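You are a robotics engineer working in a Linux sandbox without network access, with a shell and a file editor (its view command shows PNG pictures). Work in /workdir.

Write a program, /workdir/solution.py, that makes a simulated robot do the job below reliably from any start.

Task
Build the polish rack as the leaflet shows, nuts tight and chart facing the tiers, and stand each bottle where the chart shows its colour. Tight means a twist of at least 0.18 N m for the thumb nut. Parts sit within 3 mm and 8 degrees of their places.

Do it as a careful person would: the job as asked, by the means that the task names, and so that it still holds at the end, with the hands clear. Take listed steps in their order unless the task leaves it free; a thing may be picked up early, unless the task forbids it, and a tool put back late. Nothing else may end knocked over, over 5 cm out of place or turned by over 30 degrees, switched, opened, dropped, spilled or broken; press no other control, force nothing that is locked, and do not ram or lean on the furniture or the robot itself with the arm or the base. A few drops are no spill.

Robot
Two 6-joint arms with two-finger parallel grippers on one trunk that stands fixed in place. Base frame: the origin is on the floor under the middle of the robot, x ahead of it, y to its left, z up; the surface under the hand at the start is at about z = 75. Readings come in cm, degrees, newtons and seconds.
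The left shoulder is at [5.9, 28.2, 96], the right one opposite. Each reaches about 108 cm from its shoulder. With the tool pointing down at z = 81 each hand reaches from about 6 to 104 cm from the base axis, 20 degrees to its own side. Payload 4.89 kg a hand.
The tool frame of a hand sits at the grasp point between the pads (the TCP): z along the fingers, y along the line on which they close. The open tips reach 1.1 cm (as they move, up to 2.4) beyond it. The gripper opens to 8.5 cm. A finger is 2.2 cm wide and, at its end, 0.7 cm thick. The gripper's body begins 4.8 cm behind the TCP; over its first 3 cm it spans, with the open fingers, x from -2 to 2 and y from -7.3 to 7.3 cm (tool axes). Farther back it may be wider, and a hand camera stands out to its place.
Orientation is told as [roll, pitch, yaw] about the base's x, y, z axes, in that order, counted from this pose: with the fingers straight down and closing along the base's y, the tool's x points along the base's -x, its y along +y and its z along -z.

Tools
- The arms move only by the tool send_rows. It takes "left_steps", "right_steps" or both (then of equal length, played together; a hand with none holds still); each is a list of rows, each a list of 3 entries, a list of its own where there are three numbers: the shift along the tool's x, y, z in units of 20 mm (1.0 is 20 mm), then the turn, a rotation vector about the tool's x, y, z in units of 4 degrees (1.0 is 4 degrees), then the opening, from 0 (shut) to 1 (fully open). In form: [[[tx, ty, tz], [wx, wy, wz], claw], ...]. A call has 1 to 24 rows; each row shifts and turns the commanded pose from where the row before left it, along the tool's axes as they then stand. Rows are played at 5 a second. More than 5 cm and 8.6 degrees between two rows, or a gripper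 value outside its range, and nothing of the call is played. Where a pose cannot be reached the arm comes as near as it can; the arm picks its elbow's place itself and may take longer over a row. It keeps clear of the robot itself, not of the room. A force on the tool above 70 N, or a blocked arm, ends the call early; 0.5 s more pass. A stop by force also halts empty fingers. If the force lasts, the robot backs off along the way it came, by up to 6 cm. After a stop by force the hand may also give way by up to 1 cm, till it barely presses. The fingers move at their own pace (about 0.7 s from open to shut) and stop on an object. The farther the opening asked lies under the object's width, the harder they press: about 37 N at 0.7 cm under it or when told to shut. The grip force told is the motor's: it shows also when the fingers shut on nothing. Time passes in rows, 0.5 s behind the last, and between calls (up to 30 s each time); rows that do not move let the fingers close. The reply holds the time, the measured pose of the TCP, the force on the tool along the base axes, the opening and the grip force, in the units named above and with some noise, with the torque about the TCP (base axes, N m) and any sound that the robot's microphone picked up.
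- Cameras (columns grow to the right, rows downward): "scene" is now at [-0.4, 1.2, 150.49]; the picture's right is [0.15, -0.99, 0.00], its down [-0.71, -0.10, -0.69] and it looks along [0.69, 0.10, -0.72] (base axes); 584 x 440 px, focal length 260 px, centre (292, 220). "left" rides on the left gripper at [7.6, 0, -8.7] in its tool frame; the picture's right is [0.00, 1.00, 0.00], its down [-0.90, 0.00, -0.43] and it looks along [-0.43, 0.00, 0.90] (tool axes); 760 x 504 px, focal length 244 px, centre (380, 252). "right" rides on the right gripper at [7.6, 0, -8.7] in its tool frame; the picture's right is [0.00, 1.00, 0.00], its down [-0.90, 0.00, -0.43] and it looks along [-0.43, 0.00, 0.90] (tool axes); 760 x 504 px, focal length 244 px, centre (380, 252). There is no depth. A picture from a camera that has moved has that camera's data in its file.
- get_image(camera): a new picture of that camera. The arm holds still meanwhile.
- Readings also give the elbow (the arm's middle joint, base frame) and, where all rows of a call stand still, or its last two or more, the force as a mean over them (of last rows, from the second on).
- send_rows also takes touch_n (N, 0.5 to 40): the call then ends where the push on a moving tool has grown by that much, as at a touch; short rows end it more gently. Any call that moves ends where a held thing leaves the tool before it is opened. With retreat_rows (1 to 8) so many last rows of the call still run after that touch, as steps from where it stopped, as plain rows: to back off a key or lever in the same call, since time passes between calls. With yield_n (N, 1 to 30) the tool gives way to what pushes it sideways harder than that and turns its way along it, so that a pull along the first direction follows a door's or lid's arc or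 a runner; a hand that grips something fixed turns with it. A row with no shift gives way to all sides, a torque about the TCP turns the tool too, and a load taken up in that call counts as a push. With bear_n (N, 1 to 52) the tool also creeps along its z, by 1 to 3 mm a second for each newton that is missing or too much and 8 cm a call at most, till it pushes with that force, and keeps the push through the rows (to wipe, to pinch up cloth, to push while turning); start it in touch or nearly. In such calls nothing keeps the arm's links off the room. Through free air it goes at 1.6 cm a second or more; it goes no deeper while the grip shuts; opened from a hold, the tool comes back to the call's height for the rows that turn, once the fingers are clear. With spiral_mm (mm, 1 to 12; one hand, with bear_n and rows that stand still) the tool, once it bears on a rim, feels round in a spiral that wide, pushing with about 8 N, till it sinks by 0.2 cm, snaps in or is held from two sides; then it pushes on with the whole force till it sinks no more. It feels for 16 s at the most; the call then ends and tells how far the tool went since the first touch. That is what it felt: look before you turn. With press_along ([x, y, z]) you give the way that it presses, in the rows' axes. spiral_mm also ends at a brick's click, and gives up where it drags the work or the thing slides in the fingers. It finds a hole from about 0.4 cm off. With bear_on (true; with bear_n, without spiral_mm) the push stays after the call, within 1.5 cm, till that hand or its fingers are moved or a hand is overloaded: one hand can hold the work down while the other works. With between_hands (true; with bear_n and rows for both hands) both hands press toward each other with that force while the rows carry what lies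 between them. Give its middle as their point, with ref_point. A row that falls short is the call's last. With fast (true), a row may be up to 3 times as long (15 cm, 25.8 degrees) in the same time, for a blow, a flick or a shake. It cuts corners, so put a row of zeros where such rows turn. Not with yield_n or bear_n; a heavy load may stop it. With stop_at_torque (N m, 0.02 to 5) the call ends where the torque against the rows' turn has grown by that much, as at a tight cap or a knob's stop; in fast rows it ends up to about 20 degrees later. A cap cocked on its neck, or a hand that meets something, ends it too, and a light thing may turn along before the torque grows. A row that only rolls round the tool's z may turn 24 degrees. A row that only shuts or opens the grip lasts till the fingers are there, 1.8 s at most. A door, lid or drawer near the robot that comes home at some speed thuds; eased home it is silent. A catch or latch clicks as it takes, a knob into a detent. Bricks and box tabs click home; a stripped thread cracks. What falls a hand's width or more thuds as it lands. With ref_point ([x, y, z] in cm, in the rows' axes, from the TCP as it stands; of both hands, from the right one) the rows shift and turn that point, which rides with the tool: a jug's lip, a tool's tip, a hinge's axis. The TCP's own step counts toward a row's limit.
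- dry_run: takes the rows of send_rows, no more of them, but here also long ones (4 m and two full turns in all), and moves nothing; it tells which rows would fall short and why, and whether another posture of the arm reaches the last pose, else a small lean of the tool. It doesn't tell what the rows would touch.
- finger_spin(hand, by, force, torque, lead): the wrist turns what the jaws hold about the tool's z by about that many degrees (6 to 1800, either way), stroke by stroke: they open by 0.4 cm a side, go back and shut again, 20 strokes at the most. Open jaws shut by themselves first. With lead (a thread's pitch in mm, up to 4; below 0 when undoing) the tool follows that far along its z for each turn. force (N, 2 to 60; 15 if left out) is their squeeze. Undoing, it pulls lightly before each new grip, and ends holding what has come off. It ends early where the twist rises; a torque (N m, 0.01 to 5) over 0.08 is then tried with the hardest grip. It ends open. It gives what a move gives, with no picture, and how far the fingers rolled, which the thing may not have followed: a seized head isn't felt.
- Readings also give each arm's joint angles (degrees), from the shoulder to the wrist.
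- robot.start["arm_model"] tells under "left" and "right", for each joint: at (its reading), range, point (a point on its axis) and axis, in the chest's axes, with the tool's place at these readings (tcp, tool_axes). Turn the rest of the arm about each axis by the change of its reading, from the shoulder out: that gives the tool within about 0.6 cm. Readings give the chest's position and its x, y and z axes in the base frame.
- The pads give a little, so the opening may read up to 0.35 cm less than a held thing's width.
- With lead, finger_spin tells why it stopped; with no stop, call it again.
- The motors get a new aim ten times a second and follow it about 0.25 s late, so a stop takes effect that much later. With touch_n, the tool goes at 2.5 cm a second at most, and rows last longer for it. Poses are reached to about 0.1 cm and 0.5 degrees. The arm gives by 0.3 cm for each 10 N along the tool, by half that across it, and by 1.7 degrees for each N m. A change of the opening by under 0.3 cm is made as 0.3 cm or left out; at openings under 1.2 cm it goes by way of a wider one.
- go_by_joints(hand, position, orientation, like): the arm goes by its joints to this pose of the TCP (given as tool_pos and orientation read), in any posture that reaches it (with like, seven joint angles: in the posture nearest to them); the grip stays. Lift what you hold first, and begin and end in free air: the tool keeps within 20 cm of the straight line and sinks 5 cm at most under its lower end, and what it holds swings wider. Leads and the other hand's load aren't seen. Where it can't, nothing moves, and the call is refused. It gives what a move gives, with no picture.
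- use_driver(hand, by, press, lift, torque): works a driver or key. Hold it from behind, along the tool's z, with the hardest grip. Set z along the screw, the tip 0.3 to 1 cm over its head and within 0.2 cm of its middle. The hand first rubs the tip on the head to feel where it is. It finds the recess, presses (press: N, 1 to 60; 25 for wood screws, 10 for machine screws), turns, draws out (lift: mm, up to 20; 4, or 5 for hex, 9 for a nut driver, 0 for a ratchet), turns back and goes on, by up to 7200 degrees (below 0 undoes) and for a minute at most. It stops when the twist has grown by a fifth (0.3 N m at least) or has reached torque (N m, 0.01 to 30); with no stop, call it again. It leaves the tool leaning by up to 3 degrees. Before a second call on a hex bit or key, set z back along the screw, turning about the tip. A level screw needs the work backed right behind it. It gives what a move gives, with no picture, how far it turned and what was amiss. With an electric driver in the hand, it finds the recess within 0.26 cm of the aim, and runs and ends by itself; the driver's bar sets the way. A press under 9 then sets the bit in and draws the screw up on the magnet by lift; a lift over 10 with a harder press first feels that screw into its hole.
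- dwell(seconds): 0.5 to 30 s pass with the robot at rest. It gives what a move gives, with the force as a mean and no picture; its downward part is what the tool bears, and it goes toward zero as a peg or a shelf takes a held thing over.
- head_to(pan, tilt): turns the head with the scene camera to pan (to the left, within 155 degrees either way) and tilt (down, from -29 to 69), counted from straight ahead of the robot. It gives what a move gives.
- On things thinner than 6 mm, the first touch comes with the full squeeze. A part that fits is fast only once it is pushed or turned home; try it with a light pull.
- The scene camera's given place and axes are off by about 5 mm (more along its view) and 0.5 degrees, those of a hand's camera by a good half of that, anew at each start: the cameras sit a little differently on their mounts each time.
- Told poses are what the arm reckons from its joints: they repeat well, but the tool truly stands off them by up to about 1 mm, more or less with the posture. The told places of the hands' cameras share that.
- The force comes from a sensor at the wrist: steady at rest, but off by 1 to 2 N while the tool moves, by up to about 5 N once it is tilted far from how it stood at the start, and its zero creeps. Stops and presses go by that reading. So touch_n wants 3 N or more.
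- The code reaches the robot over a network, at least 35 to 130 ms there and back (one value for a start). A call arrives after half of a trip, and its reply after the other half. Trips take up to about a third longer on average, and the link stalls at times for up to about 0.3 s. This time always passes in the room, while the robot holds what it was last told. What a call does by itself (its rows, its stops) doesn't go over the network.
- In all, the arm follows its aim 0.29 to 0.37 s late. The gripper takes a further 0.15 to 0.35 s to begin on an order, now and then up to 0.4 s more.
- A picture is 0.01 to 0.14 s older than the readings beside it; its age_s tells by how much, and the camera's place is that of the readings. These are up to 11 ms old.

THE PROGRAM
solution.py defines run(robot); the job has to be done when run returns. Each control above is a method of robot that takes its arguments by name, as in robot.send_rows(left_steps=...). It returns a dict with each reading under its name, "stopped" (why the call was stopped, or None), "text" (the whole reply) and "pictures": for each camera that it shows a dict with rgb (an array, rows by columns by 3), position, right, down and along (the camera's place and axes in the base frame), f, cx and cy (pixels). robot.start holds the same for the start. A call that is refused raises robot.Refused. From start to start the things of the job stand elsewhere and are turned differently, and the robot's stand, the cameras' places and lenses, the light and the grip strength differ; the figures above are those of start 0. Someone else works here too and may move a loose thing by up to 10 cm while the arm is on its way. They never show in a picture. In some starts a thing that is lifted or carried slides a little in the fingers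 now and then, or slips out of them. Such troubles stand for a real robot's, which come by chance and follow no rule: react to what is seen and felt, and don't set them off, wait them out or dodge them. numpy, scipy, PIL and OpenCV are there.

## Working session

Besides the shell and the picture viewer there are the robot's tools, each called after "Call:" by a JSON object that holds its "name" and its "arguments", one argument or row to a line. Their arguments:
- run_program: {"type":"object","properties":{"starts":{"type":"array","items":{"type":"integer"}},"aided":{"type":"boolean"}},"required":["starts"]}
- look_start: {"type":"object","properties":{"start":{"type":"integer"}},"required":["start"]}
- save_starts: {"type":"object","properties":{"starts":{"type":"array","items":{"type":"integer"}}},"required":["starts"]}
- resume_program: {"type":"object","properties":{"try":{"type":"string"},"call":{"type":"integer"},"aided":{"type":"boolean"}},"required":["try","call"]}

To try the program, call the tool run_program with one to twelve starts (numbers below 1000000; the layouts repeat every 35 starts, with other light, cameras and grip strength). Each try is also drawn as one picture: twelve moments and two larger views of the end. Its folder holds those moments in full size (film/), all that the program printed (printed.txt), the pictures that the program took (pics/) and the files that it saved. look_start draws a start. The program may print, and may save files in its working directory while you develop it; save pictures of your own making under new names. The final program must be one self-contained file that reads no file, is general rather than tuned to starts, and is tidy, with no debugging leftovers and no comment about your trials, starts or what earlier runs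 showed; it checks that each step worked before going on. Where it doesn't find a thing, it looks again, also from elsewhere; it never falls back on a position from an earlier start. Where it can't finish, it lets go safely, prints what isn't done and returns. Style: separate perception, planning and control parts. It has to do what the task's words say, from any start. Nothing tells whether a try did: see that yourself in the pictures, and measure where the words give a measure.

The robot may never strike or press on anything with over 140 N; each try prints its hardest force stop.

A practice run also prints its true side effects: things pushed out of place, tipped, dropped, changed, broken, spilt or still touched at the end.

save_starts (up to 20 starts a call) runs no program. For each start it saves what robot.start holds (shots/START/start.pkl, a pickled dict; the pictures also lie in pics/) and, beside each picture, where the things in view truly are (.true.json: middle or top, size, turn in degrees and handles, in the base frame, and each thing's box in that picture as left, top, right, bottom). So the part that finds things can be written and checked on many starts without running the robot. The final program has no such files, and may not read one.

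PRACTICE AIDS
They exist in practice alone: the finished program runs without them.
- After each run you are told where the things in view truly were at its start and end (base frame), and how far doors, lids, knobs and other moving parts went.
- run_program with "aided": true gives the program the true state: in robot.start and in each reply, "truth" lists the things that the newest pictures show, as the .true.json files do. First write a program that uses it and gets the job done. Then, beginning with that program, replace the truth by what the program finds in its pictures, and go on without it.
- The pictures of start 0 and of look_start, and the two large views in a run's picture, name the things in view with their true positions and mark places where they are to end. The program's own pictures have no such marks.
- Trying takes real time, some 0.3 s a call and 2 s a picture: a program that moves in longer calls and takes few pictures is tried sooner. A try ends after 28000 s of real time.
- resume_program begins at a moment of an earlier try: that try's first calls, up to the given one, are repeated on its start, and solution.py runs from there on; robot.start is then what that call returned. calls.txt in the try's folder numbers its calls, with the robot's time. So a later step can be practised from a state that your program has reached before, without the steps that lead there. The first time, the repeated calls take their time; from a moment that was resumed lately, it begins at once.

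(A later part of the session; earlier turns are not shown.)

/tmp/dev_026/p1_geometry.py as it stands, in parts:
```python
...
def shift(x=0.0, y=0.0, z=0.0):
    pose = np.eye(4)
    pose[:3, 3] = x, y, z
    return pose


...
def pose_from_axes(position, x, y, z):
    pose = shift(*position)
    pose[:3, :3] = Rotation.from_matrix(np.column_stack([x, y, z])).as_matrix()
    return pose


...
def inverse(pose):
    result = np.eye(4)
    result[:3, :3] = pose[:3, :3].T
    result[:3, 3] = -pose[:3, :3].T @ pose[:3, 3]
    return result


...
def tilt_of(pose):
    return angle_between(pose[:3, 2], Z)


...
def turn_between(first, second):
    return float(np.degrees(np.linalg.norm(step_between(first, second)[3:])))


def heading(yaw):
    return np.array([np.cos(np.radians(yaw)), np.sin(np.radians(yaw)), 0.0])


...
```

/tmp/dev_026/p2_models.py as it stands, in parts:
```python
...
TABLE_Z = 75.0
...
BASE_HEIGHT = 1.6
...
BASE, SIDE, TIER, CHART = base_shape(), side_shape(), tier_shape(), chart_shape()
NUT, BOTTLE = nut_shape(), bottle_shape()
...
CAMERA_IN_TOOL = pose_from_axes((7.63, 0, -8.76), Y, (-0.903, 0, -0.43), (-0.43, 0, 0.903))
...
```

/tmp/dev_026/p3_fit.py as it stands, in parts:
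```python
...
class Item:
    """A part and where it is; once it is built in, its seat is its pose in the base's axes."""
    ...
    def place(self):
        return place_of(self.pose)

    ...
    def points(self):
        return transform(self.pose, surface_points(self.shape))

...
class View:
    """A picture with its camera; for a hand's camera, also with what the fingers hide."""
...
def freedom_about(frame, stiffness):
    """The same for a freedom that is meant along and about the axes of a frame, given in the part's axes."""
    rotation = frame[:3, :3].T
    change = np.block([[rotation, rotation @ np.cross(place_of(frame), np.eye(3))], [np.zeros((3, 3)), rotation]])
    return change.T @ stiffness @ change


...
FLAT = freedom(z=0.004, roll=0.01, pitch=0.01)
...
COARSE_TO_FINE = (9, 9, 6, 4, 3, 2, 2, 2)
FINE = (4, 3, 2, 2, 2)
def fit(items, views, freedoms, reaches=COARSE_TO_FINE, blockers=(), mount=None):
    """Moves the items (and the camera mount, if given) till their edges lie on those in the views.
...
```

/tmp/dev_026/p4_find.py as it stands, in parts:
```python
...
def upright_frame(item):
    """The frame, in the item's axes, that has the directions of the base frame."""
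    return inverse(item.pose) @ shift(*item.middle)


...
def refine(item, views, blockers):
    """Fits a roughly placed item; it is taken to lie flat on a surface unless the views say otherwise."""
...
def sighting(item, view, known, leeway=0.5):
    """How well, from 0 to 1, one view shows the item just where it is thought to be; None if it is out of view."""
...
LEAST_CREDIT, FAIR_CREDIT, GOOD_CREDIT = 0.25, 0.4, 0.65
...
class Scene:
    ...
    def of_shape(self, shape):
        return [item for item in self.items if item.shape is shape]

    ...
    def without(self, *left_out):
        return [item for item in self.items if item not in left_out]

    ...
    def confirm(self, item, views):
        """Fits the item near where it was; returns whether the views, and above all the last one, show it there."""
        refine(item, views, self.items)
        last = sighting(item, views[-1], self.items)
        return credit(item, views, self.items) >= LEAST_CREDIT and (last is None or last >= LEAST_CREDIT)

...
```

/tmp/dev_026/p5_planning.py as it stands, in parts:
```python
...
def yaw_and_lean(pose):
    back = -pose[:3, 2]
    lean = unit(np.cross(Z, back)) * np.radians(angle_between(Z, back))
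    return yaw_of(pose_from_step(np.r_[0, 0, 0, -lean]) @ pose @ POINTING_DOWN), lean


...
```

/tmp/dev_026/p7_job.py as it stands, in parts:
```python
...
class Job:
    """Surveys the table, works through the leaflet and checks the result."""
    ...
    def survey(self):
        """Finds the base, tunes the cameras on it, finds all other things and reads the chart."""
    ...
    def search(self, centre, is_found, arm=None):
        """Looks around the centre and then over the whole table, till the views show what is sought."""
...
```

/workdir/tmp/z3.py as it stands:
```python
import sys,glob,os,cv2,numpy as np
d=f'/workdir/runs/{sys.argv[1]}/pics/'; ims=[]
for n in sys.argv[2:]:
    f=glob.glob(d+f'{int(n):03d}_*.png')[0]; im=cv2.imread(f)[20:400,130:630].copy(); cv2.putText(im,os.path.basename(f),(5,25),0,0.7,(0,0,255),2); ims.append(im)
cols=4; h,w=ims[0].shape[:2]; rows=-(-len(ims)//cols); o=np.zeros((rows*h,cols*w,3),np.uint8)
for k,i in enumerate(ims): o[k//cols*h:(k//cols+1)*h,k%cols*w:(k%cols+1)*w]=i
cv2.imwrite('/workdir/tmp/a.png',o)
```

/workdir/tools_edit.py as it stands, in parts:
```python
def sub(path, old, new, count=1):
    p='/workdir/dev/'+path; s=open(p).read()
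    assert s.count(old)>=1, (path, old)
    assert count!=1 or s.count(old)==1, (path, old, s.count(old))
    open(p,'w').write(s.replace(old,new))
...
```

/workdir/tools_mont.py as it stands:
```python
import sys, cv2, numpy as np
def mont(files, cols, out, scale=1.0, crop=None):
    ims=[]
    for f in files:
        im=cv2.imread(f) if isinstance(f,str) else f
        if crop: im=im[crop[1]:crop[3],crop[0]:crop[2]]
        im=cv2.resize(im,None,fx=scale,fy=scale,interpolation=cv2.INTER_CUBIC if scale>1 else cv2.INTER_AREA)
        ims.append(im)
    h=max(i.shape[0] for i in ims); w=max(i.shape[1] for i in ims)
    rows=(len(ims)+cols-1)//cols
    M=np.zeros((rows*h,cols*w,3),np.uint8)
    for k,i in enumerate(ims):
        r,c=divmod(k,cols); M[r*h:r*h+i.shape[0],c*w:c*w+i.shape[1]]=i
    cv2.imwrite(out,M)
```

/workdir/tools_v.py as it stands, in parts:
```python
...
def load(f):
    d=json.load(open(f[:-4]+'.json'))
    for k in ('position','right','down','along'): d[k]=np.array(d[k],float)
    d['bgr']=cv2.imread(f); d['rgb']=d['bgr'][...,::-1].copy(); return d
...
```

View /workdir/tmp/a.png

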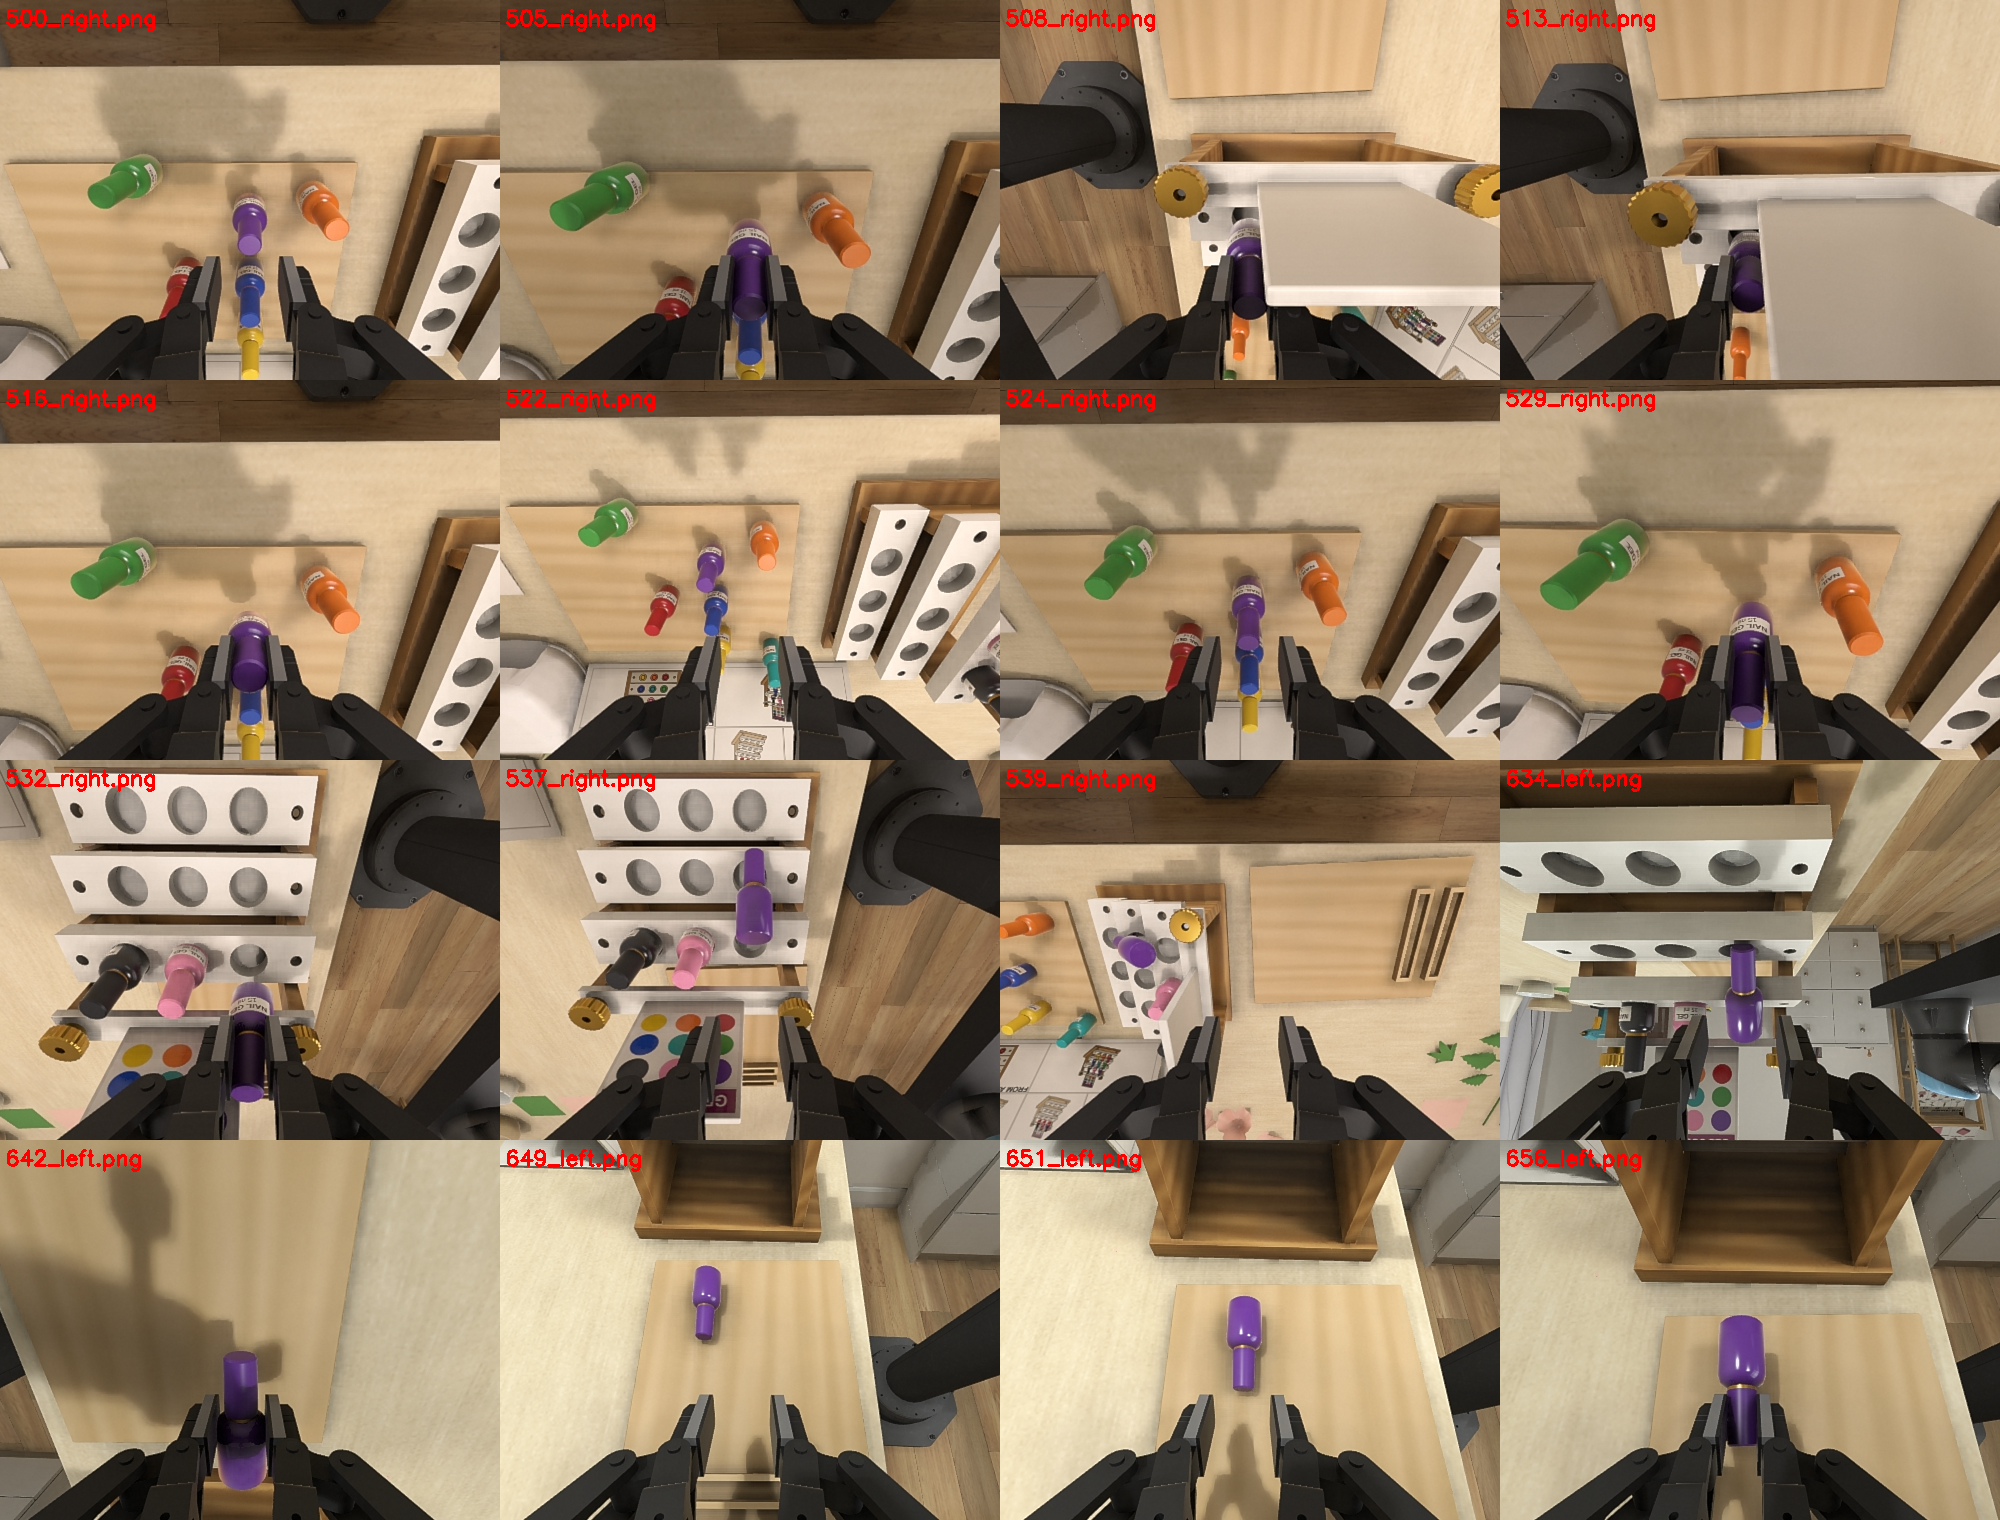

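```bash
cd /workdir; cat runs/026_start297/pics/508_right.json | head -c 600; echo; cat > tmp/w3.py <<'E'
exec(open('/workdir/devlib.py').read())
import json
for n in (470,473,478,488,491,496,500,505,508,513,516,524,529,532,537):
    f=glob.glob(f'/workdir/runs/026_start297/pics/{n}_*.json')[0]; d=json.load(open(f))
    C=pose_from_axes(d['position'],d['right'],d['down'],d['along']); T=C@inverse(CAMERA_IN_TOOL)
    y,l=yaw_and_lean(T); print(n,T[:3,3].round(2),'yaw',round(y),'lean',np.degrees(l).round(1),'cam',C[:3,3].round(1))
E
python3 tmp/w3.py; sed -n 296,400p dev/p5_planning.py; awk '$1>=455 && $1<=492' runs/026_start297/calls.txt | tr '\n' ';'
```

```text
{"position": [55.23, 6.42, 104.67], "right": [1.0, 0.0053, -0.0023], "down": [0.0058, -0.9011, 0.4335], "along": [0.0002, -0.4335, -0.9011], "f": 243.5, "cx": 380.0, "cy": 252.0, "age_s": 0.021}
470 [ 59.73 -22.65  85.34] yaw -15 lean [ -3.  -11.5   0. ] cam [ 50.8 -20.2  92.3]
473 [64.57 -1.66 96.3 ] yaw 90 lean [12.  0. -0.] cam [ 64.6 -10.9 103.3]
478 [64.49 -1.68 97.57] yaw 90 lean [12. -0.  0.] cam [ 64.5 -11.  104.6]
488 [ 70.62 -39.08  85.34] yaw 0 lean [ -0.2 -12.    0. ] cam [ 61.3 -39.   92.3]
491 [59.9  -1.65 96.38] yaw 90 lean [12.1  0.2 -0. ] cam [ 59.9 -10.9 103.4]
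496 [59.96 -1.64 97.63] yaw 90 lean [12.1  0.2 -0. ] cam [ 60.  -10.9 104.6]
500 [ 54.88 -27.77  88.19] yaw 0 lean [ 0.1 -0.2  0. ] cam [ 47.2 -27.8  96.9]
505 [ 54.87 -27.74  85.13] yaw 0 lean [ 0.1  0.3 -0. ] cam [ 47.3 -27.7  93.9]
508 [55.25 -1.24 95.94] yaw -90 lean [-0.2  0.1  0. ] cam [ 55.2   6.4 104.7]
513 [55.27 -1.19 92.94] yaw -90 lean [ 0.2 -0.1  0. ] cam [ 55.3   6.4 101.7]
516 [ 54.86 -27.77  86.62] yaw 0 lean [-0.1 -0.3  0. ] cam [ 47.2 -27.7  95.3]
524 [ 53.27 -27.71  88.21] yaw 0 lean [  0.2 -12.    0. ] cam [ 44.  -27.7  95.2]
529 [ 54.77 -27.73  84.69] yaw 0 lean [ -3.6 -11.3   0. ] cam [ 45.6 -27.3  91.8]
532 [55.19 -1.73 96.22] yaw 91 lean [12.1  0.5 -0. ] cam [ 55.4 -11.  103.2]
537 [55.21 -1.71 99.23] yaw 90 lean [12.1 -0.1  0. ] cam [ 55.3 -11.  106.2]
@dataclass
class Stance:
    """A part's pose as the hand takes or places it, the cost of that, and the arm's joint angles just above."""
    pose: np.ndarray
    cost: float
    joints: np.ndarray


@dataclass(frozen=True)
class Limits:
    """What a transfer has to keep to: the hand's gap to other things, and its lean and swing where it sets down."""
    gap: float = 0.2
    lean: float = 68.0
    swing: int = 0


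def best_stance(arm, shape, poses, grasp, obstacles, limits, budget=np.inf):
    """The best of a part's poses for this grasp; None if none is within the budget."""
    rated = []
    for pose in poses:
        tool = pose @ grasp.tool
        yaw, lean = yaw_and_lean(tool)
        if np.degrees(np.linalg.norm(lean)) < limits.lean and abs(tool[2, 1]) < 0.65:
            rated.append((0.8 * (lean @ lean) + abs(yaw) / 600 + 3 * abs(tool[2, 1]), pose))
    best = None
    for cost, pose in sorted(rated, key=lambda entry: entry[0]):
        if cost >= budget:
            break
        angles = np.linspace(-limits.swing, limits.swing, limits.swing // 9 + 1)
        tools = [pose @ turn(Z, angle) @ grasp.tool for angle in angles]
        gap = stance_gap(tools, grasp.opening, obstacles)
        cost += 3 * np.exp(-2 * gap)
        if gap < limits.gap or cost >= budget:
            continue
        cost += 4 * hidden_share(Item(shape, pose), tools[-1], obstacles)
        joints = joints_at(arm.kinematics, arm.joints, arm.aim, raised(tools[-1], STANDOFF), obstacles)
        if cost >= budget or joints is None or not LEAST_BEND < joints[ELBOW] < MOST_BEND:
            continue
        nearby = line_between(tools[-1], tools[0]), [tools[-1] @ shift(z=-STANDOFF)]
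        if all(joints_after(arm.kinematics, joints, path, obstacles) is not None for path in nearby):
            best, budget = Stance(pose, cost, joints), cost - 0.05
    return best


@dataclass
class Transfer:
    """How a part is taken from one pose to another."""
    grasp: Grasp
    start: np.ndarray
    goal: np.ndarray


def plan_transfer(arm, item, goals, obstacles, limits, tried=()):
    """The best way for the arm to bring the item to one of the goals; None if there is none.

    A grasp counts as worse for each time that it has been used in vain.
    """
    shape, choices, budget = item.shape, [], 14.0
    starts, goals = like_poses(shape, item.pose), [pose for goal in goals for pose in like_poses(shape, goal)]
    turns_over = is_fallen(item) or any(is_fallen(Item(shape, goal)) for goal in goals)
    for grasp in sorted(GRASPS[shape] + TURNING_GRASPS[shape] * turns_over, key=lambda grasp: grasp.cost):
        cost = grasp.cost + 0.4 * tried.count(grasp) ** 2
        if all(angle_between((goal @ grasp.tool)[:3, 2], -Z) > limits.lean for goal in goals):
            continue
        taking = best_stance(arm, shape, starts, grasp, obstacles, Limits(limits.gap), budget - cost)
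        placing = taking and best_stance(arm, shape, goals, grasp, obstacles, limits, budget - cost - taking.cost)
        if placing:
            choices.append((cost + taking.cost + placing.cost, grasp, taking, placing))
            budget = min(budget, choices[-1][0] + 0.5)
    for _, grasp, taking, placing in sorted(choices, key=lambda choice: choice[0])[:3]:
        lifted = raised(taking.pose, LIFT) @ grasp.tool
        hovering = raised(placing.pose @ turn(Z, limits.swing), HOVER + 0.5) @ grasp.tool
        load = transform(inverse(grasp.tool), surface_points(shape))
        if plan_route(arm.kinematics, taking.joints, lifted, hovering, grasp.width, obstacles, load):
            return Transfer(grasp, taking.pose, placing.pose)
    return None


def free_spots(shape, rest, tray, obstacles):
    """A few poses on a tray in which a part, resting so, is farthest from other things."""
    solid = [item for item in obstacles if item.shape is not TRAY]
    points = transform(rest, surface_points(shape)[::3])
    is_round = shape in ROUND and abs(rest[2, 2]) > 0.9
    border = 1.5 if shape in (TIER, CHART) else -1.0 if is_round else -3.0
    spots = []
    for x, y in itertools.product(*(np.arange(2.5 - half, half - 2.4, 1.5) for half in TRAY_HALF)):
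        for yaw in (0,) if is_round else (0, 90, 180, 270):
            pose = tray.pose @ level_pose((x, y, 0), yaw)
            if (np.abs(transform(level_pose((x, y, 0), yaw), points)[:, :2]) < np.add(TRAY_HALF, border)).all():
                spots.append((clearance(transform(pose, points), solid, enough=6.0), pose @ rest))
    chosen = []
    for room, spot in sorted(spots, key=lambda entry: -entry[0] + 0.02 * distance(entry[1], shift(62, 0, TRAY_Z))):
        if room > 1.2 and all(distance(spot, other) > 5 or turn_between(spot, other) > 45 for other in chosen):
            chosen.append(spot)
    return chosen[:4 if is_round else 8]


def lookouts(centre, places, side="left"):
    """Hand poses for looking down from places (x, y, height, yaw) about a centre; mirrored for the right hand."""
    sign = 1 if side == "left" else -1
    return [tool_pose((centre[0] + x, centre[1] + sign * y, TABLE_Z + height), sign * yaw)
            for x, y, height, yaw in places]


455 921.7 s send_rows;456 923.2 s send_rows;457 923.3 s get_image;458 929.0 s send_rows;459 930.0 s send_rows;460 930.0 s get_image;461 931.2 s send_rows;462 933.4 s send_rows;463 950.8 s send_rows;464 950.8 s get_image;465 952.8 s send_rows;466 957.6 s send_rows;467 957.6 s get_image;468 958.8 s send_rows;469 961.3 s send_rows;470 962.6 s send_rows;471 964.0 s send_rows;472 966.4 s send_rows;473 966.5 s get_image;474 967.8 s send_rows;475 967.9 s get_image;476 969.6 s send_rows;477 972.8 s send_rows;478 974.1 s send_rows;479 975.7 s send_rows;480 975.7 s get_image;481 981.4 s send_rows;482 982.6 s send_rows;483 982.6 s get_image;484 984.0 s send_rows;485 987.2 s send_rows;486 988.7 s send_rows;487 990.1 s send_rows;488 990.1 s get_image;489 994.8 s send_rows;490 994.9 s get_image;491 997.7 s send_rows;492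 997.8 s get_image;
```

```bash
cd /workdir; grep -n "def fit_held" -B45 -A40 dev/p3_fit.py dev/p4_find.py | cut -d- -f3- | cut -c1-130 | sed -n 1,110p; sed -n 254,298p dev/p2_models.py
```

```text
    views = [view for view in views if view.mount is mount]
    flat = level_pose((*base.place[:2], TABLE_Z + BASE_HEIGHT), yaw_of(base.pose))
    sightings = []
    for view in nearest_views(base, views, len(views)):
        seen = Item(BASE, flat)
        fit([seen], [view], [FLAT], (12, *COARSE_TO_FINE))
        if seen.support > 0.7:
            sightings.append((view, view.project(transform(seen.pose, BASE.core))[0]))

    def base_pose(steps):
        return flat @ level_pose((steps[6], steps[7], 0), steps[8])

    def misses(steps):
        mount.error = pose_from_step(steps[:6])
        core = transform(base_pose(steps), BASE.core)
        return np.concatenate([np.sqrt(MOUNT_FREEDOM) @ steps[:6] / 4, steps[6:] / 4,
                               *((view.project(core)[0] - pixels).ravel() for view, pixels in sightings)])

    steps = least_squares(misses, np.zeros(9), loss="soft_l1").x
    mount.error = pose_from_step(steps[:6])
    marks = [Item(BASE, base_pose(steps)), *(Item(part.shape, part.pose) for part in parts)]
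    fit(marks, views, [FLAT] + [freedom(1, 1, 1, 2, 2, 3)] * len(parts), (5, *FINE), mount=mount)


def cap_contrast(pose, view):
    """How plainly the end of a bottle's cap shows as an even disc."""
    height, radius = CAP_PROFILE[-1]
    middle = view.project(transform(pose, height * Z))[0]
    spokes = view.project(transform(pose, ring_points(radius, height, 40)))[0] - middle
    inside, outside = (middle + spokes + offset * unit(spokes) for offset in (-1.8, 1.8))
    shown = view.sample([inside, outside], view.open, cv2.INTER_NEAREST).all(axis=0)
    contrast = np.linalg.norm(view.sample(outside, view.log_rgb) - view.sample(inside, view.log_rgb), axis=1)
    disc = tone_of(view.sample(middle + 0.7 * spokes, view.log_rgb)) * (1, 1, 0.7)
    unevenness = np.linalg.norm(disc - np.median(disc, axis=0), axis=1).mean()
    return np.sqrt(contrast[shown].clip(max=1)).sum() / max(shown.sum(), 16) - unevenness


def cap_sag(pose, view):
    """How far a held bottle, seen from above its cap, has sunk from the pose."""
    sags = np.arange(-0.25, 2.8, 0.05)
    slight = sags < 0.27
    best = np.argmax([cap_contrast(raised(pose, -sag), view) for sag in sags] + 0.12 * slight)
    return 0.0 if slight[best] else sags[best]


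dev/p4_find.py:528:def fit_held(item, view, known):
    """Fits a part that lies between the pads; it may have slid along them or swung about their closing line."""
    end_on = item.shape is BOTTLE and angle_between(item.pose[:3, 2], -view.tool[:3, 2]) < 30
    start = raised(item.pose, -cap_sag(item.pose, view)) if end_on else item.pose
    pads = inverse(start) @ view.tool @ shift(z=1.2)
    others = [other for other in known if other is not item]
    play, proof = (0.02, 0.18) if item.shape is BOTTLE else (0.1, 0.06)
    best = firm = Item(item.shape, start)
    fit([firm], [view], [freedom_about(pads, freedom(play, play / 2, 0.01, 0.1, 0.1, 0.2))], blockers=others)
    if not end_on:
        slides = itertools.product((0, 0.6, 1.2, 1.8, 2.4), (0, -7, 7, -15, 15)) if firm.support < 0.7 else [(0, 0)]
        for sag, swing in slides:
            trial = Item(item.shape, raised(start @ pads @ turn(Y, swing) @ inverse(pads), -sag))
            fit([trial], [view], [freedom_about(pads, freedom(0.4, 0.05, 0.4, 0.1, 4, 0.2))], blockers=others)
            if trial.support > max(best.support + 0.02 * sag, firm.support + proof):
                best = trial
    item.pose, item.support = best.pose, best.support


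@functools.cache
def rack_shape(parts):
    """One shape for the parts, each given with its place in the base's axes."""
    rack = Shape("rack", ("wood", "brass", "white", "glare"))
    rack.core = np.concatenate([shape.core + place for shape, place in parts])
    for shape, place in parts:
        edges = shape.edges.copy()
        edges[:, 0] += place
        rack.edges = np.concatenate([rack.edges, edges])
        rack.boxes += [(low + place, high + place) for low, high in shape.boxes]
        rack.lathes += [(centre + (*place[:2], 0), profile + (place[2], 0)) for centre, profile in shape.lathes]
    return rack


class Scene:
    """What is known of the things on the table."""

    PART_COUNTS = {TIER: 3, CHART: 1, SIDE: 2, NUT: 2}

    def __init__(self):
        self.items = []

def finger_blocks(opening):
    """The fingers and the palm as blocks; each is two rectangles (half x, inner y, outer y, z) in tool axes."""
    gap, tip, share = opening / 2, tip_reach(opening), opening / FULL_OPENING
    elbow_y, elbow_z = 6.4 + 1.4 * share - 0.9 * share ** 2, -6.4 - 2.7 * share
    one_side = [
        ((1.1, gap, gap + 0.72, tip), (1.1, gap, gap + 0.72, tip - 3.75)),
        ((0.8, gap, gap + 1.35, tip - 0.6), (0.8, gap, gap + 1.35, tip - 4.2)),
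        ((1.5, gap + 0.15, gap + 1.5, tip - 3.9), (1.5, gap + 0.15, gap + 3.1, tip - 4.9)),
        ((1.8, gap + 0.1, gap + 1.6, tip - 4.6), (1.95, 0.6, 2.2, -8.0)),
        ((1.6, gap + 1.8, gap + 3.2, tip - 4.9), (1.6, elbow_y - 1.6, elbow_y, elbow_z)),
        ((1.6, 3.0, elbow_y, elbow_z + 1.0), (1.6, 3.0, elbow_y, elbow_z - 0.6)),
        ((1.9, 0.0, 2.2, -4.8), (2.0, 0.0, 4.1, -7.8)),
        ((2.0, 0.0, 4.1, -7.8), (2.2, 0.0, 3.8, -10.3)),
    ]
    return [np.array([[(sx * half_x, sign * y, z) for sx in (-1, 1) for y in (inner, outer)]
                      for half_x, inner, outer, z in block])
            for block in one_side for sign in (1, -1)]


def block_points(block, spacing):
    """Points along the edges of a block that is given as two rectangles."""
    corners = np.reshape(block, (8, 3))
    points = []
    for first, second in itertools.combinations(range(8), 2):
        if first ^ second in (1, 2, 4):
            count = int(np.linalg.norm(corners[first] - corners[second]) / spacing) + 2
            points.append(np.linspace(corners[first], corners[second], count))
    return np.concatenate(points)


def box_points(low, high, spacing):
    return block_points(list(itertools.product(*zip(low, high))), spacing)


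@functools.cache
def hand_points(opening):
    """Points on the hand's surface, in tool axes."""
    blocks = finger_blocks(opening)
    return np.concatenate([
        *(block_points(block, 0.6) for block in blocks[:4]),
        *(block_points(block, 1.2) for block in blocks[4:]),
        *(ring_points(3.8, -z, 16) for z in (10.3, 12.5, 15, 18, 21)),
        box_points((-5.5, -1.5, -12.3), (-2.9, 1.5, -8.3), 1.2),
        box_points((6.3, -1.5, -11.7), (9.9, 1.5, -8.1), 1.2)])
```

```bash
cd /workdir; grep -n "def confirm" -A32 dev/p4_find.py | cut -d- -f2-; grep -n "^def refine" -A32 dev/p*.py | cut -d- -f3-; python3 tmp/z3.py 026_start297 488 529 491 532; python3 - <<'E'
import cv2
im=cv2.imread('/workdir/tmp/a.png'); 
import numpy as np
o=np.hstack([cv2.resize(im[150:380,k*500+150:k*500+350],None,fx=2.2,fy=2.2,interpolation=cv2.INTER_CUBIC) for k in range(4)]); cv2.imwrite('/workdir/tmp/a.png',o)
E
```

```text
627:    def confirm(self, item, views):
        """Fits the item near where it was; returns whether the views, and above all the last one, show it there."""
        refine(item, views, self.items)
        last = sighting(item, views[-1], self.items)
        return credit(item, views, self.items) >= LEAST_CREDIT and (last is None or last >= LEAST_CREDIT)

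    def unseen(self, views, built=False):
        """The parts, loose or built in, that the views ought to show in their places but do not."""
        missed = []
        for item in self.items:
            if item.shape not in (BASE, *FIXTURES) and (item.seat is not None) == built:
                near = [view for view in views if np.linalg.norm(view.eye - item.middle) < 45]
                ratings = [rating for view in near if (rating := sighting(item, view, self.items)) is not None]
                if ratings and max(ratings) < (0.35 if built else 0.2):
                    missed.append(item)
        return missed

    def on_base(self):
        """The loose parts that lie on the base or reach over it."""
        into_base, inner = inverse(self.base.pose), np.subtract(BASE_HALF, 0.3)
        return [item for item in self.items if item.seat is None and item.shape not in FIXTURES
                and (np.abs(transform(into_base, item.points)[:, :2]) < inner).all(axis=1).any()]

    def rack(self):
        return Item(rack_shape(tuple((item.shape, tuple(place_of(item.seat))) for item in self.frame)), self.base.pose)

    def put_rack(self, pose):
        for item in self.built:
            item.pose = pose @ item.seat

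    def build_in(self, item, seat):
        item.seat, item.pose = seat, self.base.pose @ seat

dev/p4_find.py:231:def refine(item, views, blockers):
    """Fits a roughly placed item; it is taken to lie flat on a surface unless the views say otherwise."""
    views, blockers = nearest_views(item, views), [other for other in blockers if other is not item]
    free = Item(item.shape, item.pose)
    if item.shape is not BOTTLE:
        fit([free], views, [freedom_about(upright_frame(item), LEVEL)], (8, 6, 4, 3), blockers)
    fit([free], views, [FREE], (6, 4, 3, 3, 2, 2), blockers)
    item.pose, item.support = free.pose, free.support
    axes = free.pose[:3, :3].T
    if item.shape in ROUND:
        axes = np.array([axes[2], unit(Z - axes[2] * axes[2, 2])])
    up = max([*axes, *-axes], key=lambda direction: direction[2])
    lean = angle_between(up, Z)
    if lean > {NUT: 20, BOTTLE: 14}.get(item.shape, 10):
        return
    level = Item(item.shape, shift(*free.middle) @ turn(np.cross(up, Z), lean) @ shift(*-free.middle) @ free.pose)
    rises = [z - lowest_z(level) for z in resting_heights(level, blockers) if abs(z - lowest_z(level)) < 1.3]
    trials = [(Item(item.shape, raised(level.pose, rise)), FLAT, 0.1 - 0.05 * abs(rise)) for rise in rises]
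    if all(abs(rise) > 0.5 for rise in rises):
        trials.append((level, LEVEL, 0.04))
    for trial, stiffness, favour in trials:
        fit([trial], views, [freedom_about(upright_frame(trial), stiffness)], FINE, blockers)
    rating, best = max(((trial.support + favour, trial) for trial, _, favour in trials), key=lambda entry: entry[0])
    is_level = lean < {NUT: 8, BOTTLE: 2}.get(item.shape, 0)
    if rating + 0.2 * is_level > free.support:
        item.pose, item.support = best.pose, best.support


def overlaps(item, others):
    solid = [other for other in others if other is not item and other.shape not in (HOLDER, LEAFLET, LAMP)]
    return clearance(transform(item.pose, item.shape.core), solid) < 0
```

View /workdir/tmp/a.png

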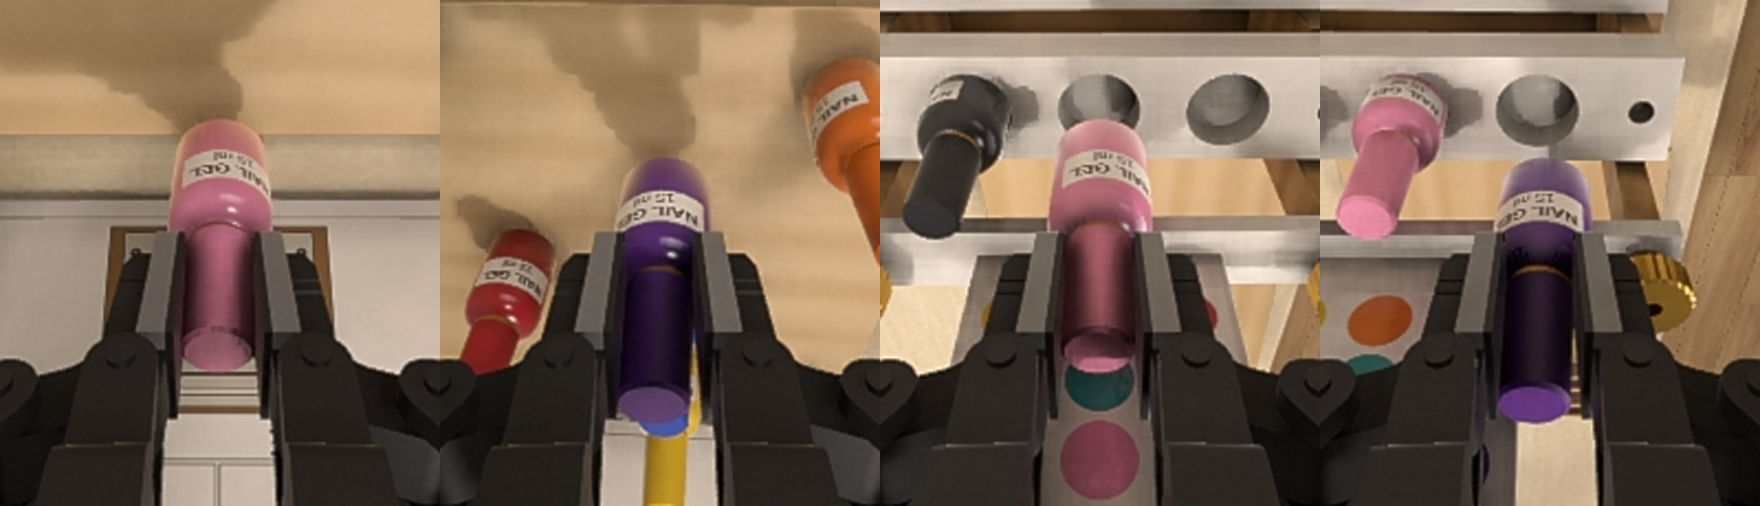

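```bash
cd /workdir
cat > tmp/w4.py <<'E'
exec(open('/workdir/devlib.py').read())
import json,types
from PIL import Image
def clean_job(name,layout):
    D=f'/workdir/runs/{name}/pics/'
    def pic(f): d=json.load(open(f)); d['rgb']=np.array(Image.open(f[:-4]+'png').convert('RGB')); return d
    def tool(d): return pose_from_axes(d['position'],d['right'],d['down'],d['along'])@inverse(CAMERA_IN_TOOL)
    start=pickle.load(open(f'/workdir/shots/{layout}/start.pkl','rb')); start['pictures']={c:pic(D+f'000_{c}.json') for c in ('left','right')}
    j=Job(types.SimpleNamespace(start=start,Refused=Exception))
    fs=sorted(glob.glob(D+'*.json'),key=lambda f:int(os.path.basename(f).split('_')[0]))[3:22]
    pool=[(f.split('_')[-1][:-5],pic(f)) for f in fs]
    def look_from(arm,poses,opening=None):
        out=[]
        for p in poses:
            for s,d in pool:
                T=tool(d)
                if s==arm.side and np.linalg.norm((T-p)[:2,3])<1.5 and turn_between(T,p)<5: out.append(View(d,arm.mount,T,8.5)); break
        return out
    j.look_from=look_from; j.park=lambda a:None; j.survey()
    def view(n,opening):
        f=glob.glob(D+f'{n:03d}_*.json')[0]; d=pic(f); return View(d,getattr(j,f.split('_')[-1][:-5]).mount,tool(d),opening)
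    return j,view
def show(it):
    return f"{it} {it.place.round(2).tolist()} tilt {tilt_of(it.pose):.1f} s={it.support:.2f}"
if __name__=='__main__':
    j,view=clean_job('026_start297',17)
    for b in j.scene.of_shape(BOTTLE): print(show(b))
    p=[b for b in j.scene.of_shape(BOTTLE) if b.colour=='purple'][0]; p0=p.pose
    for ns in ((498,500),(522,524)):
        p.pose=p0; vs=[view(n,3.2) for n in ns]; print(ns,j.scene.confirm(p,vs),show(p))
        t=Item(BOTTLE,p0); fit([t],vs,[freedom_about(upright_frame(t),FLAT)],(6,4,3,3,2,2),j.scene.without(p)); print('  flat',show(t))
    ch=Item(CHART,shift(0,0,TABLE_Z+BASE_HEIGHT)@j.steps[5].seat); print(ch.points.min(0),ch.points.max(0),CHART.boxes)
E
python3 tmp/w4.py; python3 - <<'E'
import cv2
im=cv2.imread('/workdir/runs/026_start297/film/08_892s.png'); print(im.shape)
E
```

```text
red bottle [61.43, -33.94, 75.9] tilt 0.0 s=0.82
orange bottle [55.26, -18.58, 76.4] tilt 79.4 s=0.92
yellow bottle [68.05, -27.77, 75.9] tilt 0.0 s=0.84
green bottle [51.51, -36.46, 75.9] tilt 0.0 s=0.81
teal bottle [70.56, -20.69, 75.9] tilt 0.0 s=0.85
blue bottle [61.45, -27.75, 75.9] tilt 0.0 s=0.80
purple bottle [54.87, -27.72, 75.9] tilt 0.0 s=0.82
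pink bottle [71.04, -39.08, 75.9] tilt 0.0 s=0.88
black bottle [60.27, -22.77, 75.9] tilt 0.0 s=0.81
(498, 500) True purple bottle [54.88, -27.74, 75.9] tilt 0.0 s=0.79
  flat bottle [54.88, -27.74, 75.9] tilt 0.0 s=0.79
(522, 524) False purple bottle [55.35, -27.98, 75.0] tilt 0.0 s=0.39
  flat bottle [54.8, -27.74, 75.9] tilt 0.0 s=0.37
[ 5.6 -9.5 89.6] [  8.2   9.5 100.1] [(array([-1.3, -9.5,  0. ]), array([1.3, 9.5, 0.8])), (array([-0.3, -4.1,  0. ]), array([ 0.3,  4.1, 10.5]))]
(400, 640, 3)
```

```bash
cd /workdir; cat > tmp/w5.py <<'E'
src=open('/workdir/tmp/w4.py').read().split("if __name__")[0]; exec(src)
j,view=clean_job('026_start297',17)
p=[b for b in j.scene.of_shape(BOTTLE) if b.colour=='purple'][0]; p0=p.pose
vs=[view(n,3.2) for n in (522,524)]
res=[]
for dx in (-1.5,-0.75,0,0.75,1.5):
  for dy in (-0.6,0,0.6):
    t=Item(BOTTLE,shift(dx,dy,0)@p0,'purple'); fit([t],vs,[freedom_about(upright_frame(t),FLAT)],(6,4,3,3,2,2),j.scene.without(p)); res.append((t.support,dx,dy,show(t)))
for r in sorted(res)[::-1][:6]: print(r)
print(LEAST_CREDIT, COARSE_TO_FINE, FINE)
for n in (505,508,513,516):
    v=view(n,1.65); print(n, v.tool[:3,3].round(2))
ims=[]
for n in (505,508,513,516):
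    im=cv2.imread(glob.glob(f'/workdir/runs/026_start297/pics/{n}_*.png')[0]); ims.append(cv2.resize(im[210:370,310:450],None,fx=3,fy=3,interpolation=cv2.INTER_CUBIC))
cv2.imwrite('/workdir/tmp/a.png',np.hstack(ims))
E
python3 tmp/w5.py; grep -n "^def credit" -A16 dev/p4_find.py | cut -d- -f2-
```

```text
(np.float64(0.8008849557522124), 1.5, 0, 'purple bottle [56.09, -27.8, 75.9] tilt 0.0 s=0.80')
(np.float64(0.7876106194690266), 0.75, 0, 'purple bottle [56.02, -27.8, 75.9] tilt 0.0 s=0.79')
(np.float64(0.5486725663716814), 1.5, -0.6, 'purple bottle [56.21, -27.89, 75.9] tilt 0.0 s=0.55')
(np.float64(0.37610619469026546), 0, -0.6, 'purple bottle [54.92, -28.2, 75.9] tilt 0.0 s=0.38')
(np.float64(0.3672566371681416), 0, 0, 'purple bottle [54.8, -27.74, 75.9] tilt 0.0 s=0.37')
(np.float64(0.3495575221238938), -0.75, 0, 'purple bottle [54.06, -27.64, 75.9] tilt 0.0 s=0.35')
0.25 (9, 9, 6, 4, 3, 2, 2, 2) (4, 3, 2, 2, 2)
505 [ 54.87 -27.74  85.13]
508 [55.25 -1.24 95.94]
513 [55.27 -1.19 92.94]
516 [ 54.86 -27.77  86.62]
270:def credit(item, views, known):
    """How sure it is, from 0 to 1, that the item is where it has been fitted."""
    if item.support < 0.45 or lowest_z(item) < TABLE_Z - 0.7 or overlaps(item, known):
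        return 0.0
    if lowest_z(item) > TRAY_Z + 1.2 and clearance(item.points, [other for other in known if other is not item]) > 0.8:
        return 0.0
    return sureness(item, material_match(item, nearest_views(item, views), known))


def sighting(item, view, known, leeway=0.5):
    """How well, from 0 to 1, one view shows the item just where it is thought to be; None if it is out of view."""
    match = material_match(item, [view], known)
    if match is None or len(visible_edges(view, item, known)[0]) < 20:
        return None
    trial = Item(item.shape, item.pose)
    fit([trial], [view], [freedom(0.1, 0.1, 0.1, 1, 1, 1)], FINE, [other for other in known if other is not item])
    return sureness(trial, match) * (np.linalg.norm(trial.middle - item.middle) < leeway)
```

View /workdir/tmp/a.png

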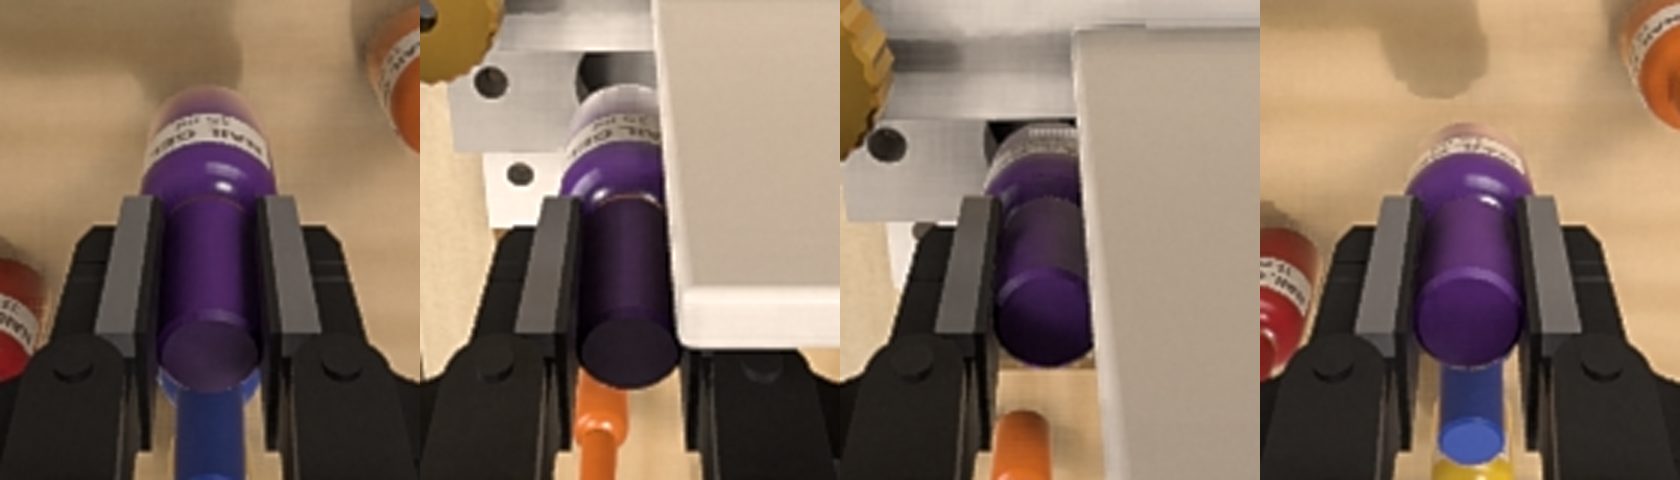

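```bash
cd /workdir; cat > tmp/w6.py <<'E'
import glob,re,ast,collections
cnt=collections.Counter()
for f in sorted(glob.glob('/workdir/runs/0[12][0-9]_start*/log.txt')):
    L=open(f).read().split('\n'); by=None; cur=None
    for l in L:
        m=re.match(r'\s+base \[.*?\] (\[.*?\])',l)
        if m and by is None: by=ast.literal_eval(m.group(1))[2]
        m=re.search(r" plan bottle (black|pink|purple) .*\] s=\S+ (left|right) c=\S+ w=\S+ \['.*', 'yaw (-?\d+) lean (\d+) gap (\S+)'\]",l)
        if m: cur=m
        elif ' plan ' in l: cur=None
        m=re.search(r'lower_to (\w+) h=(\S+)',l)
        if m and cur and by is not None:
            rel=(int(cur.group(3))-by+180)%360-180
            key=('behind' if abs(rel)>120 else 'side' if abs(rel)>50 else 'front', float(m.group(2))>0.4); cnt[key]+=1
            if abs(rel)>50 or key[1]: print(f.split('/')[3],cur.groups(),round(rel),m.groups())
            cur=None
print(cnt)
E
python3 tmp/w6.py | tail -30
```

```text
016_start71 ('pink', 'right', '87', '12', '0.9') -1 ('True', '1.27')
019_start55 ('purple', 'right', '-60', '60', '2.0') -60 ('True', '1.38')
019_start99 ('black', 'right', '-87', '0', '1.3') 179 ('True', '0.08')
019_start99 ('purple', 'right', '-87', '0', '0.9') 179 ('True', '0.04')
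020_start114 ('purple', 'right', '90', '0', '2.0') 93 ('True', '-0.03')
020_start122 ('purple', 'right', '-90', '0', '0.9') 179 ('True', '0.02')
020_start127 ('black', 'right', '-83', '0', '1.3') -180 ('True', '0.13')
020_start127 ('purple', 'right', '-83', '0', '0.9') -180 ('True', '0.09')
021_start141 ('pink', 'right', '88', '12', '0.9') 0 ('True', '1.27')
021_start143 ('black', 'right', '-89', '0', '1.3') -180 ('True', '0.03')
021_start143 ('pink', 'right', '91', '12', '0.9') 0 ('True', '1.37')
021_start143 ('purple', 'right', '-15', '45', '2.0') -106 ('True', '0.08')
021_start143 ('purple', 'right', '-90', '0', '0.9') 179 ('True', '0.04')
021_start152 ('purple', 'right', '-75', '60', '2.0') -75 ('True', '0.20')
021_start169 ('black', 'right', '-87', '0', '1.3') 179 ('True', '0.05')
021_start169 ('purple', 'right', '-87', '0', '0.9') 179 ('True', '0.01')
022_start175 ('pink', 'right', '60', '60', '2.0') 61 ('True', '0.33')
023_start217 ('pink', 'right', '76', '12', '0.9') -1 ('True', '1.20')
023_start218 ('pink', 'right', '-3', '12', '0.9') -1 ('True', '1.27')
023_start219 ('purple', 'right', '-90', '0', '2.0') -87 ('True', '0.00')
023_start221 ('purple', 'right', '180', '0', '2.0') 175 ('True', '-0.05')
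023_start221 ('purple', 'right', '5', '12', '0.9') 0 ('True', '1.21')
023_start229 ('black', 'right', '-81', '0', '1.3') 179 ('True', '0.04')
023_start229 ('purple', 'right', '-81', '0', '0.9') 179 ('True', '0.01')
023_start234 ('black', 'right', '176', '0', '1.3') 179 ('True', '0.26')
023_start235 ('pink', 'right', '82', '12', '0.9') -1 ('True', '1.25')
023_start235 ('purple', 'right', '-98', '0', '0.9') 179 ('True', '0.06')
023_start237 ('purple', 'right', '-179', '0', '0.9') -179 ('True', '1.36')
Counter({('front', False): 115, ('behind', False): 14, ('front', True): 7, ('side', False): 5, ('side', True): 1, ('behind', True): 1})
```

```bash
cd /workdir; grep -h " confirm " runs/02[0-35]_start*/log.txt | python3 -c "
import sys,re,collections,numpy as np
d=collections.defaultdict(list)
for l in sys.stdin:
    m=re.search(r'confirm (\w+) (\w+) .* s=(\S+)',l); d[(m.group(2),m.group(1))].append(float(m.group(3)))
for k,v in sorted(d.items()): print(k,len(v),np.percentile(v,[0,2,10,50,90]).round(2))
"; python3 - <<'E'
from tools_edit import sub
sub('p4_find.py','''        refine(item, views, self.items)
        last = sighting(item, views[-1], self.items)
''','''        before = item.pose
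        refine(item, views, self.items)
        if item.support < SURE_SUPPORT:
            refine_around(item, before, views, self.without(item))
        last = sighting(item, views[-1], self.items)
''')
sub('p4_find.py','''def overlaps(item, others):''','''def refine_around(item, pose, views, blockers):
    """Fits the item anew from places a centimetre round the pose, and takes a fit that is clearly better."""
    trials = [Item(item.shape, shift(*heading(yaw)) @ pose) for yaw in range(0, 360, 60)]
    for trial in trials:
        refine(trial, views, blockers)
    best = max(trials, key=lambda trial: trial.support)
    if best.support > item.support + 0.12:
        item.pose, item.support = best.pose, best.support


def overlaps(item, others):''')
E
grep -n "^LEAST_CREDIT" -B2 -A2 dev/p4_find.py; cat devlib.py | head -8
```

```text
('bottle', 'False') 9 [0.36 0.36 0.38 0.44 0.8 ]
('bottle', 'True') 377 [0.6  0.68 0.73 0.81 0.87]
('chart', 'False') 1 [0.25 0.25 0.25 0.25 0.25]
('chart', 'True') 41 [0.84 0.85 0.86 0.9  0.92]
('nut', 'False') 8 [0.21 0.22 0.26 0.38 0.52]
('nut', 'True') 92 [0.45 0.54 0.8  0.87 0.92]
('side', 'False') 2 [0.3  0.3  0.32 0.38 0.44]
('side', 'True') 113 [0.78 0.81 0.85 0.9  0.93]
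('tier', 'False') 5 [0.03 0.04 0.08 0.26 0.37]
('tier', 'True') 165 [0.79 0.9  0.97 0.99 1.  ]
306-}
307-END_OVER_END = shift(z=BOTTLE_HEIGHT - 1) @ turn(X, 180)
308:LEAST_CREDIT, FAIR_CREDIT, GOOD_CREDIT = 0.25, 0.4, 0.65
309-
310-
import glob, json, pickle, sys, os, time
for _f in sorted(glob.glob('/workdir/dev/p[0-9]*.py')): exec(compile(open(_f).read(),_f,'exec'))
import tools_v
from tools_mont import mont
def file_view(f, mount, opening=8.5):
    d=tools_v.load(f)
    cam=pose_from_axes(d['position'],d['right'],d['down'],d['along'])
    v=View(d,mount,None if 'scene' in f else cam@inverse(CAMERA_IN_TOOL),opening); v.file=f
```

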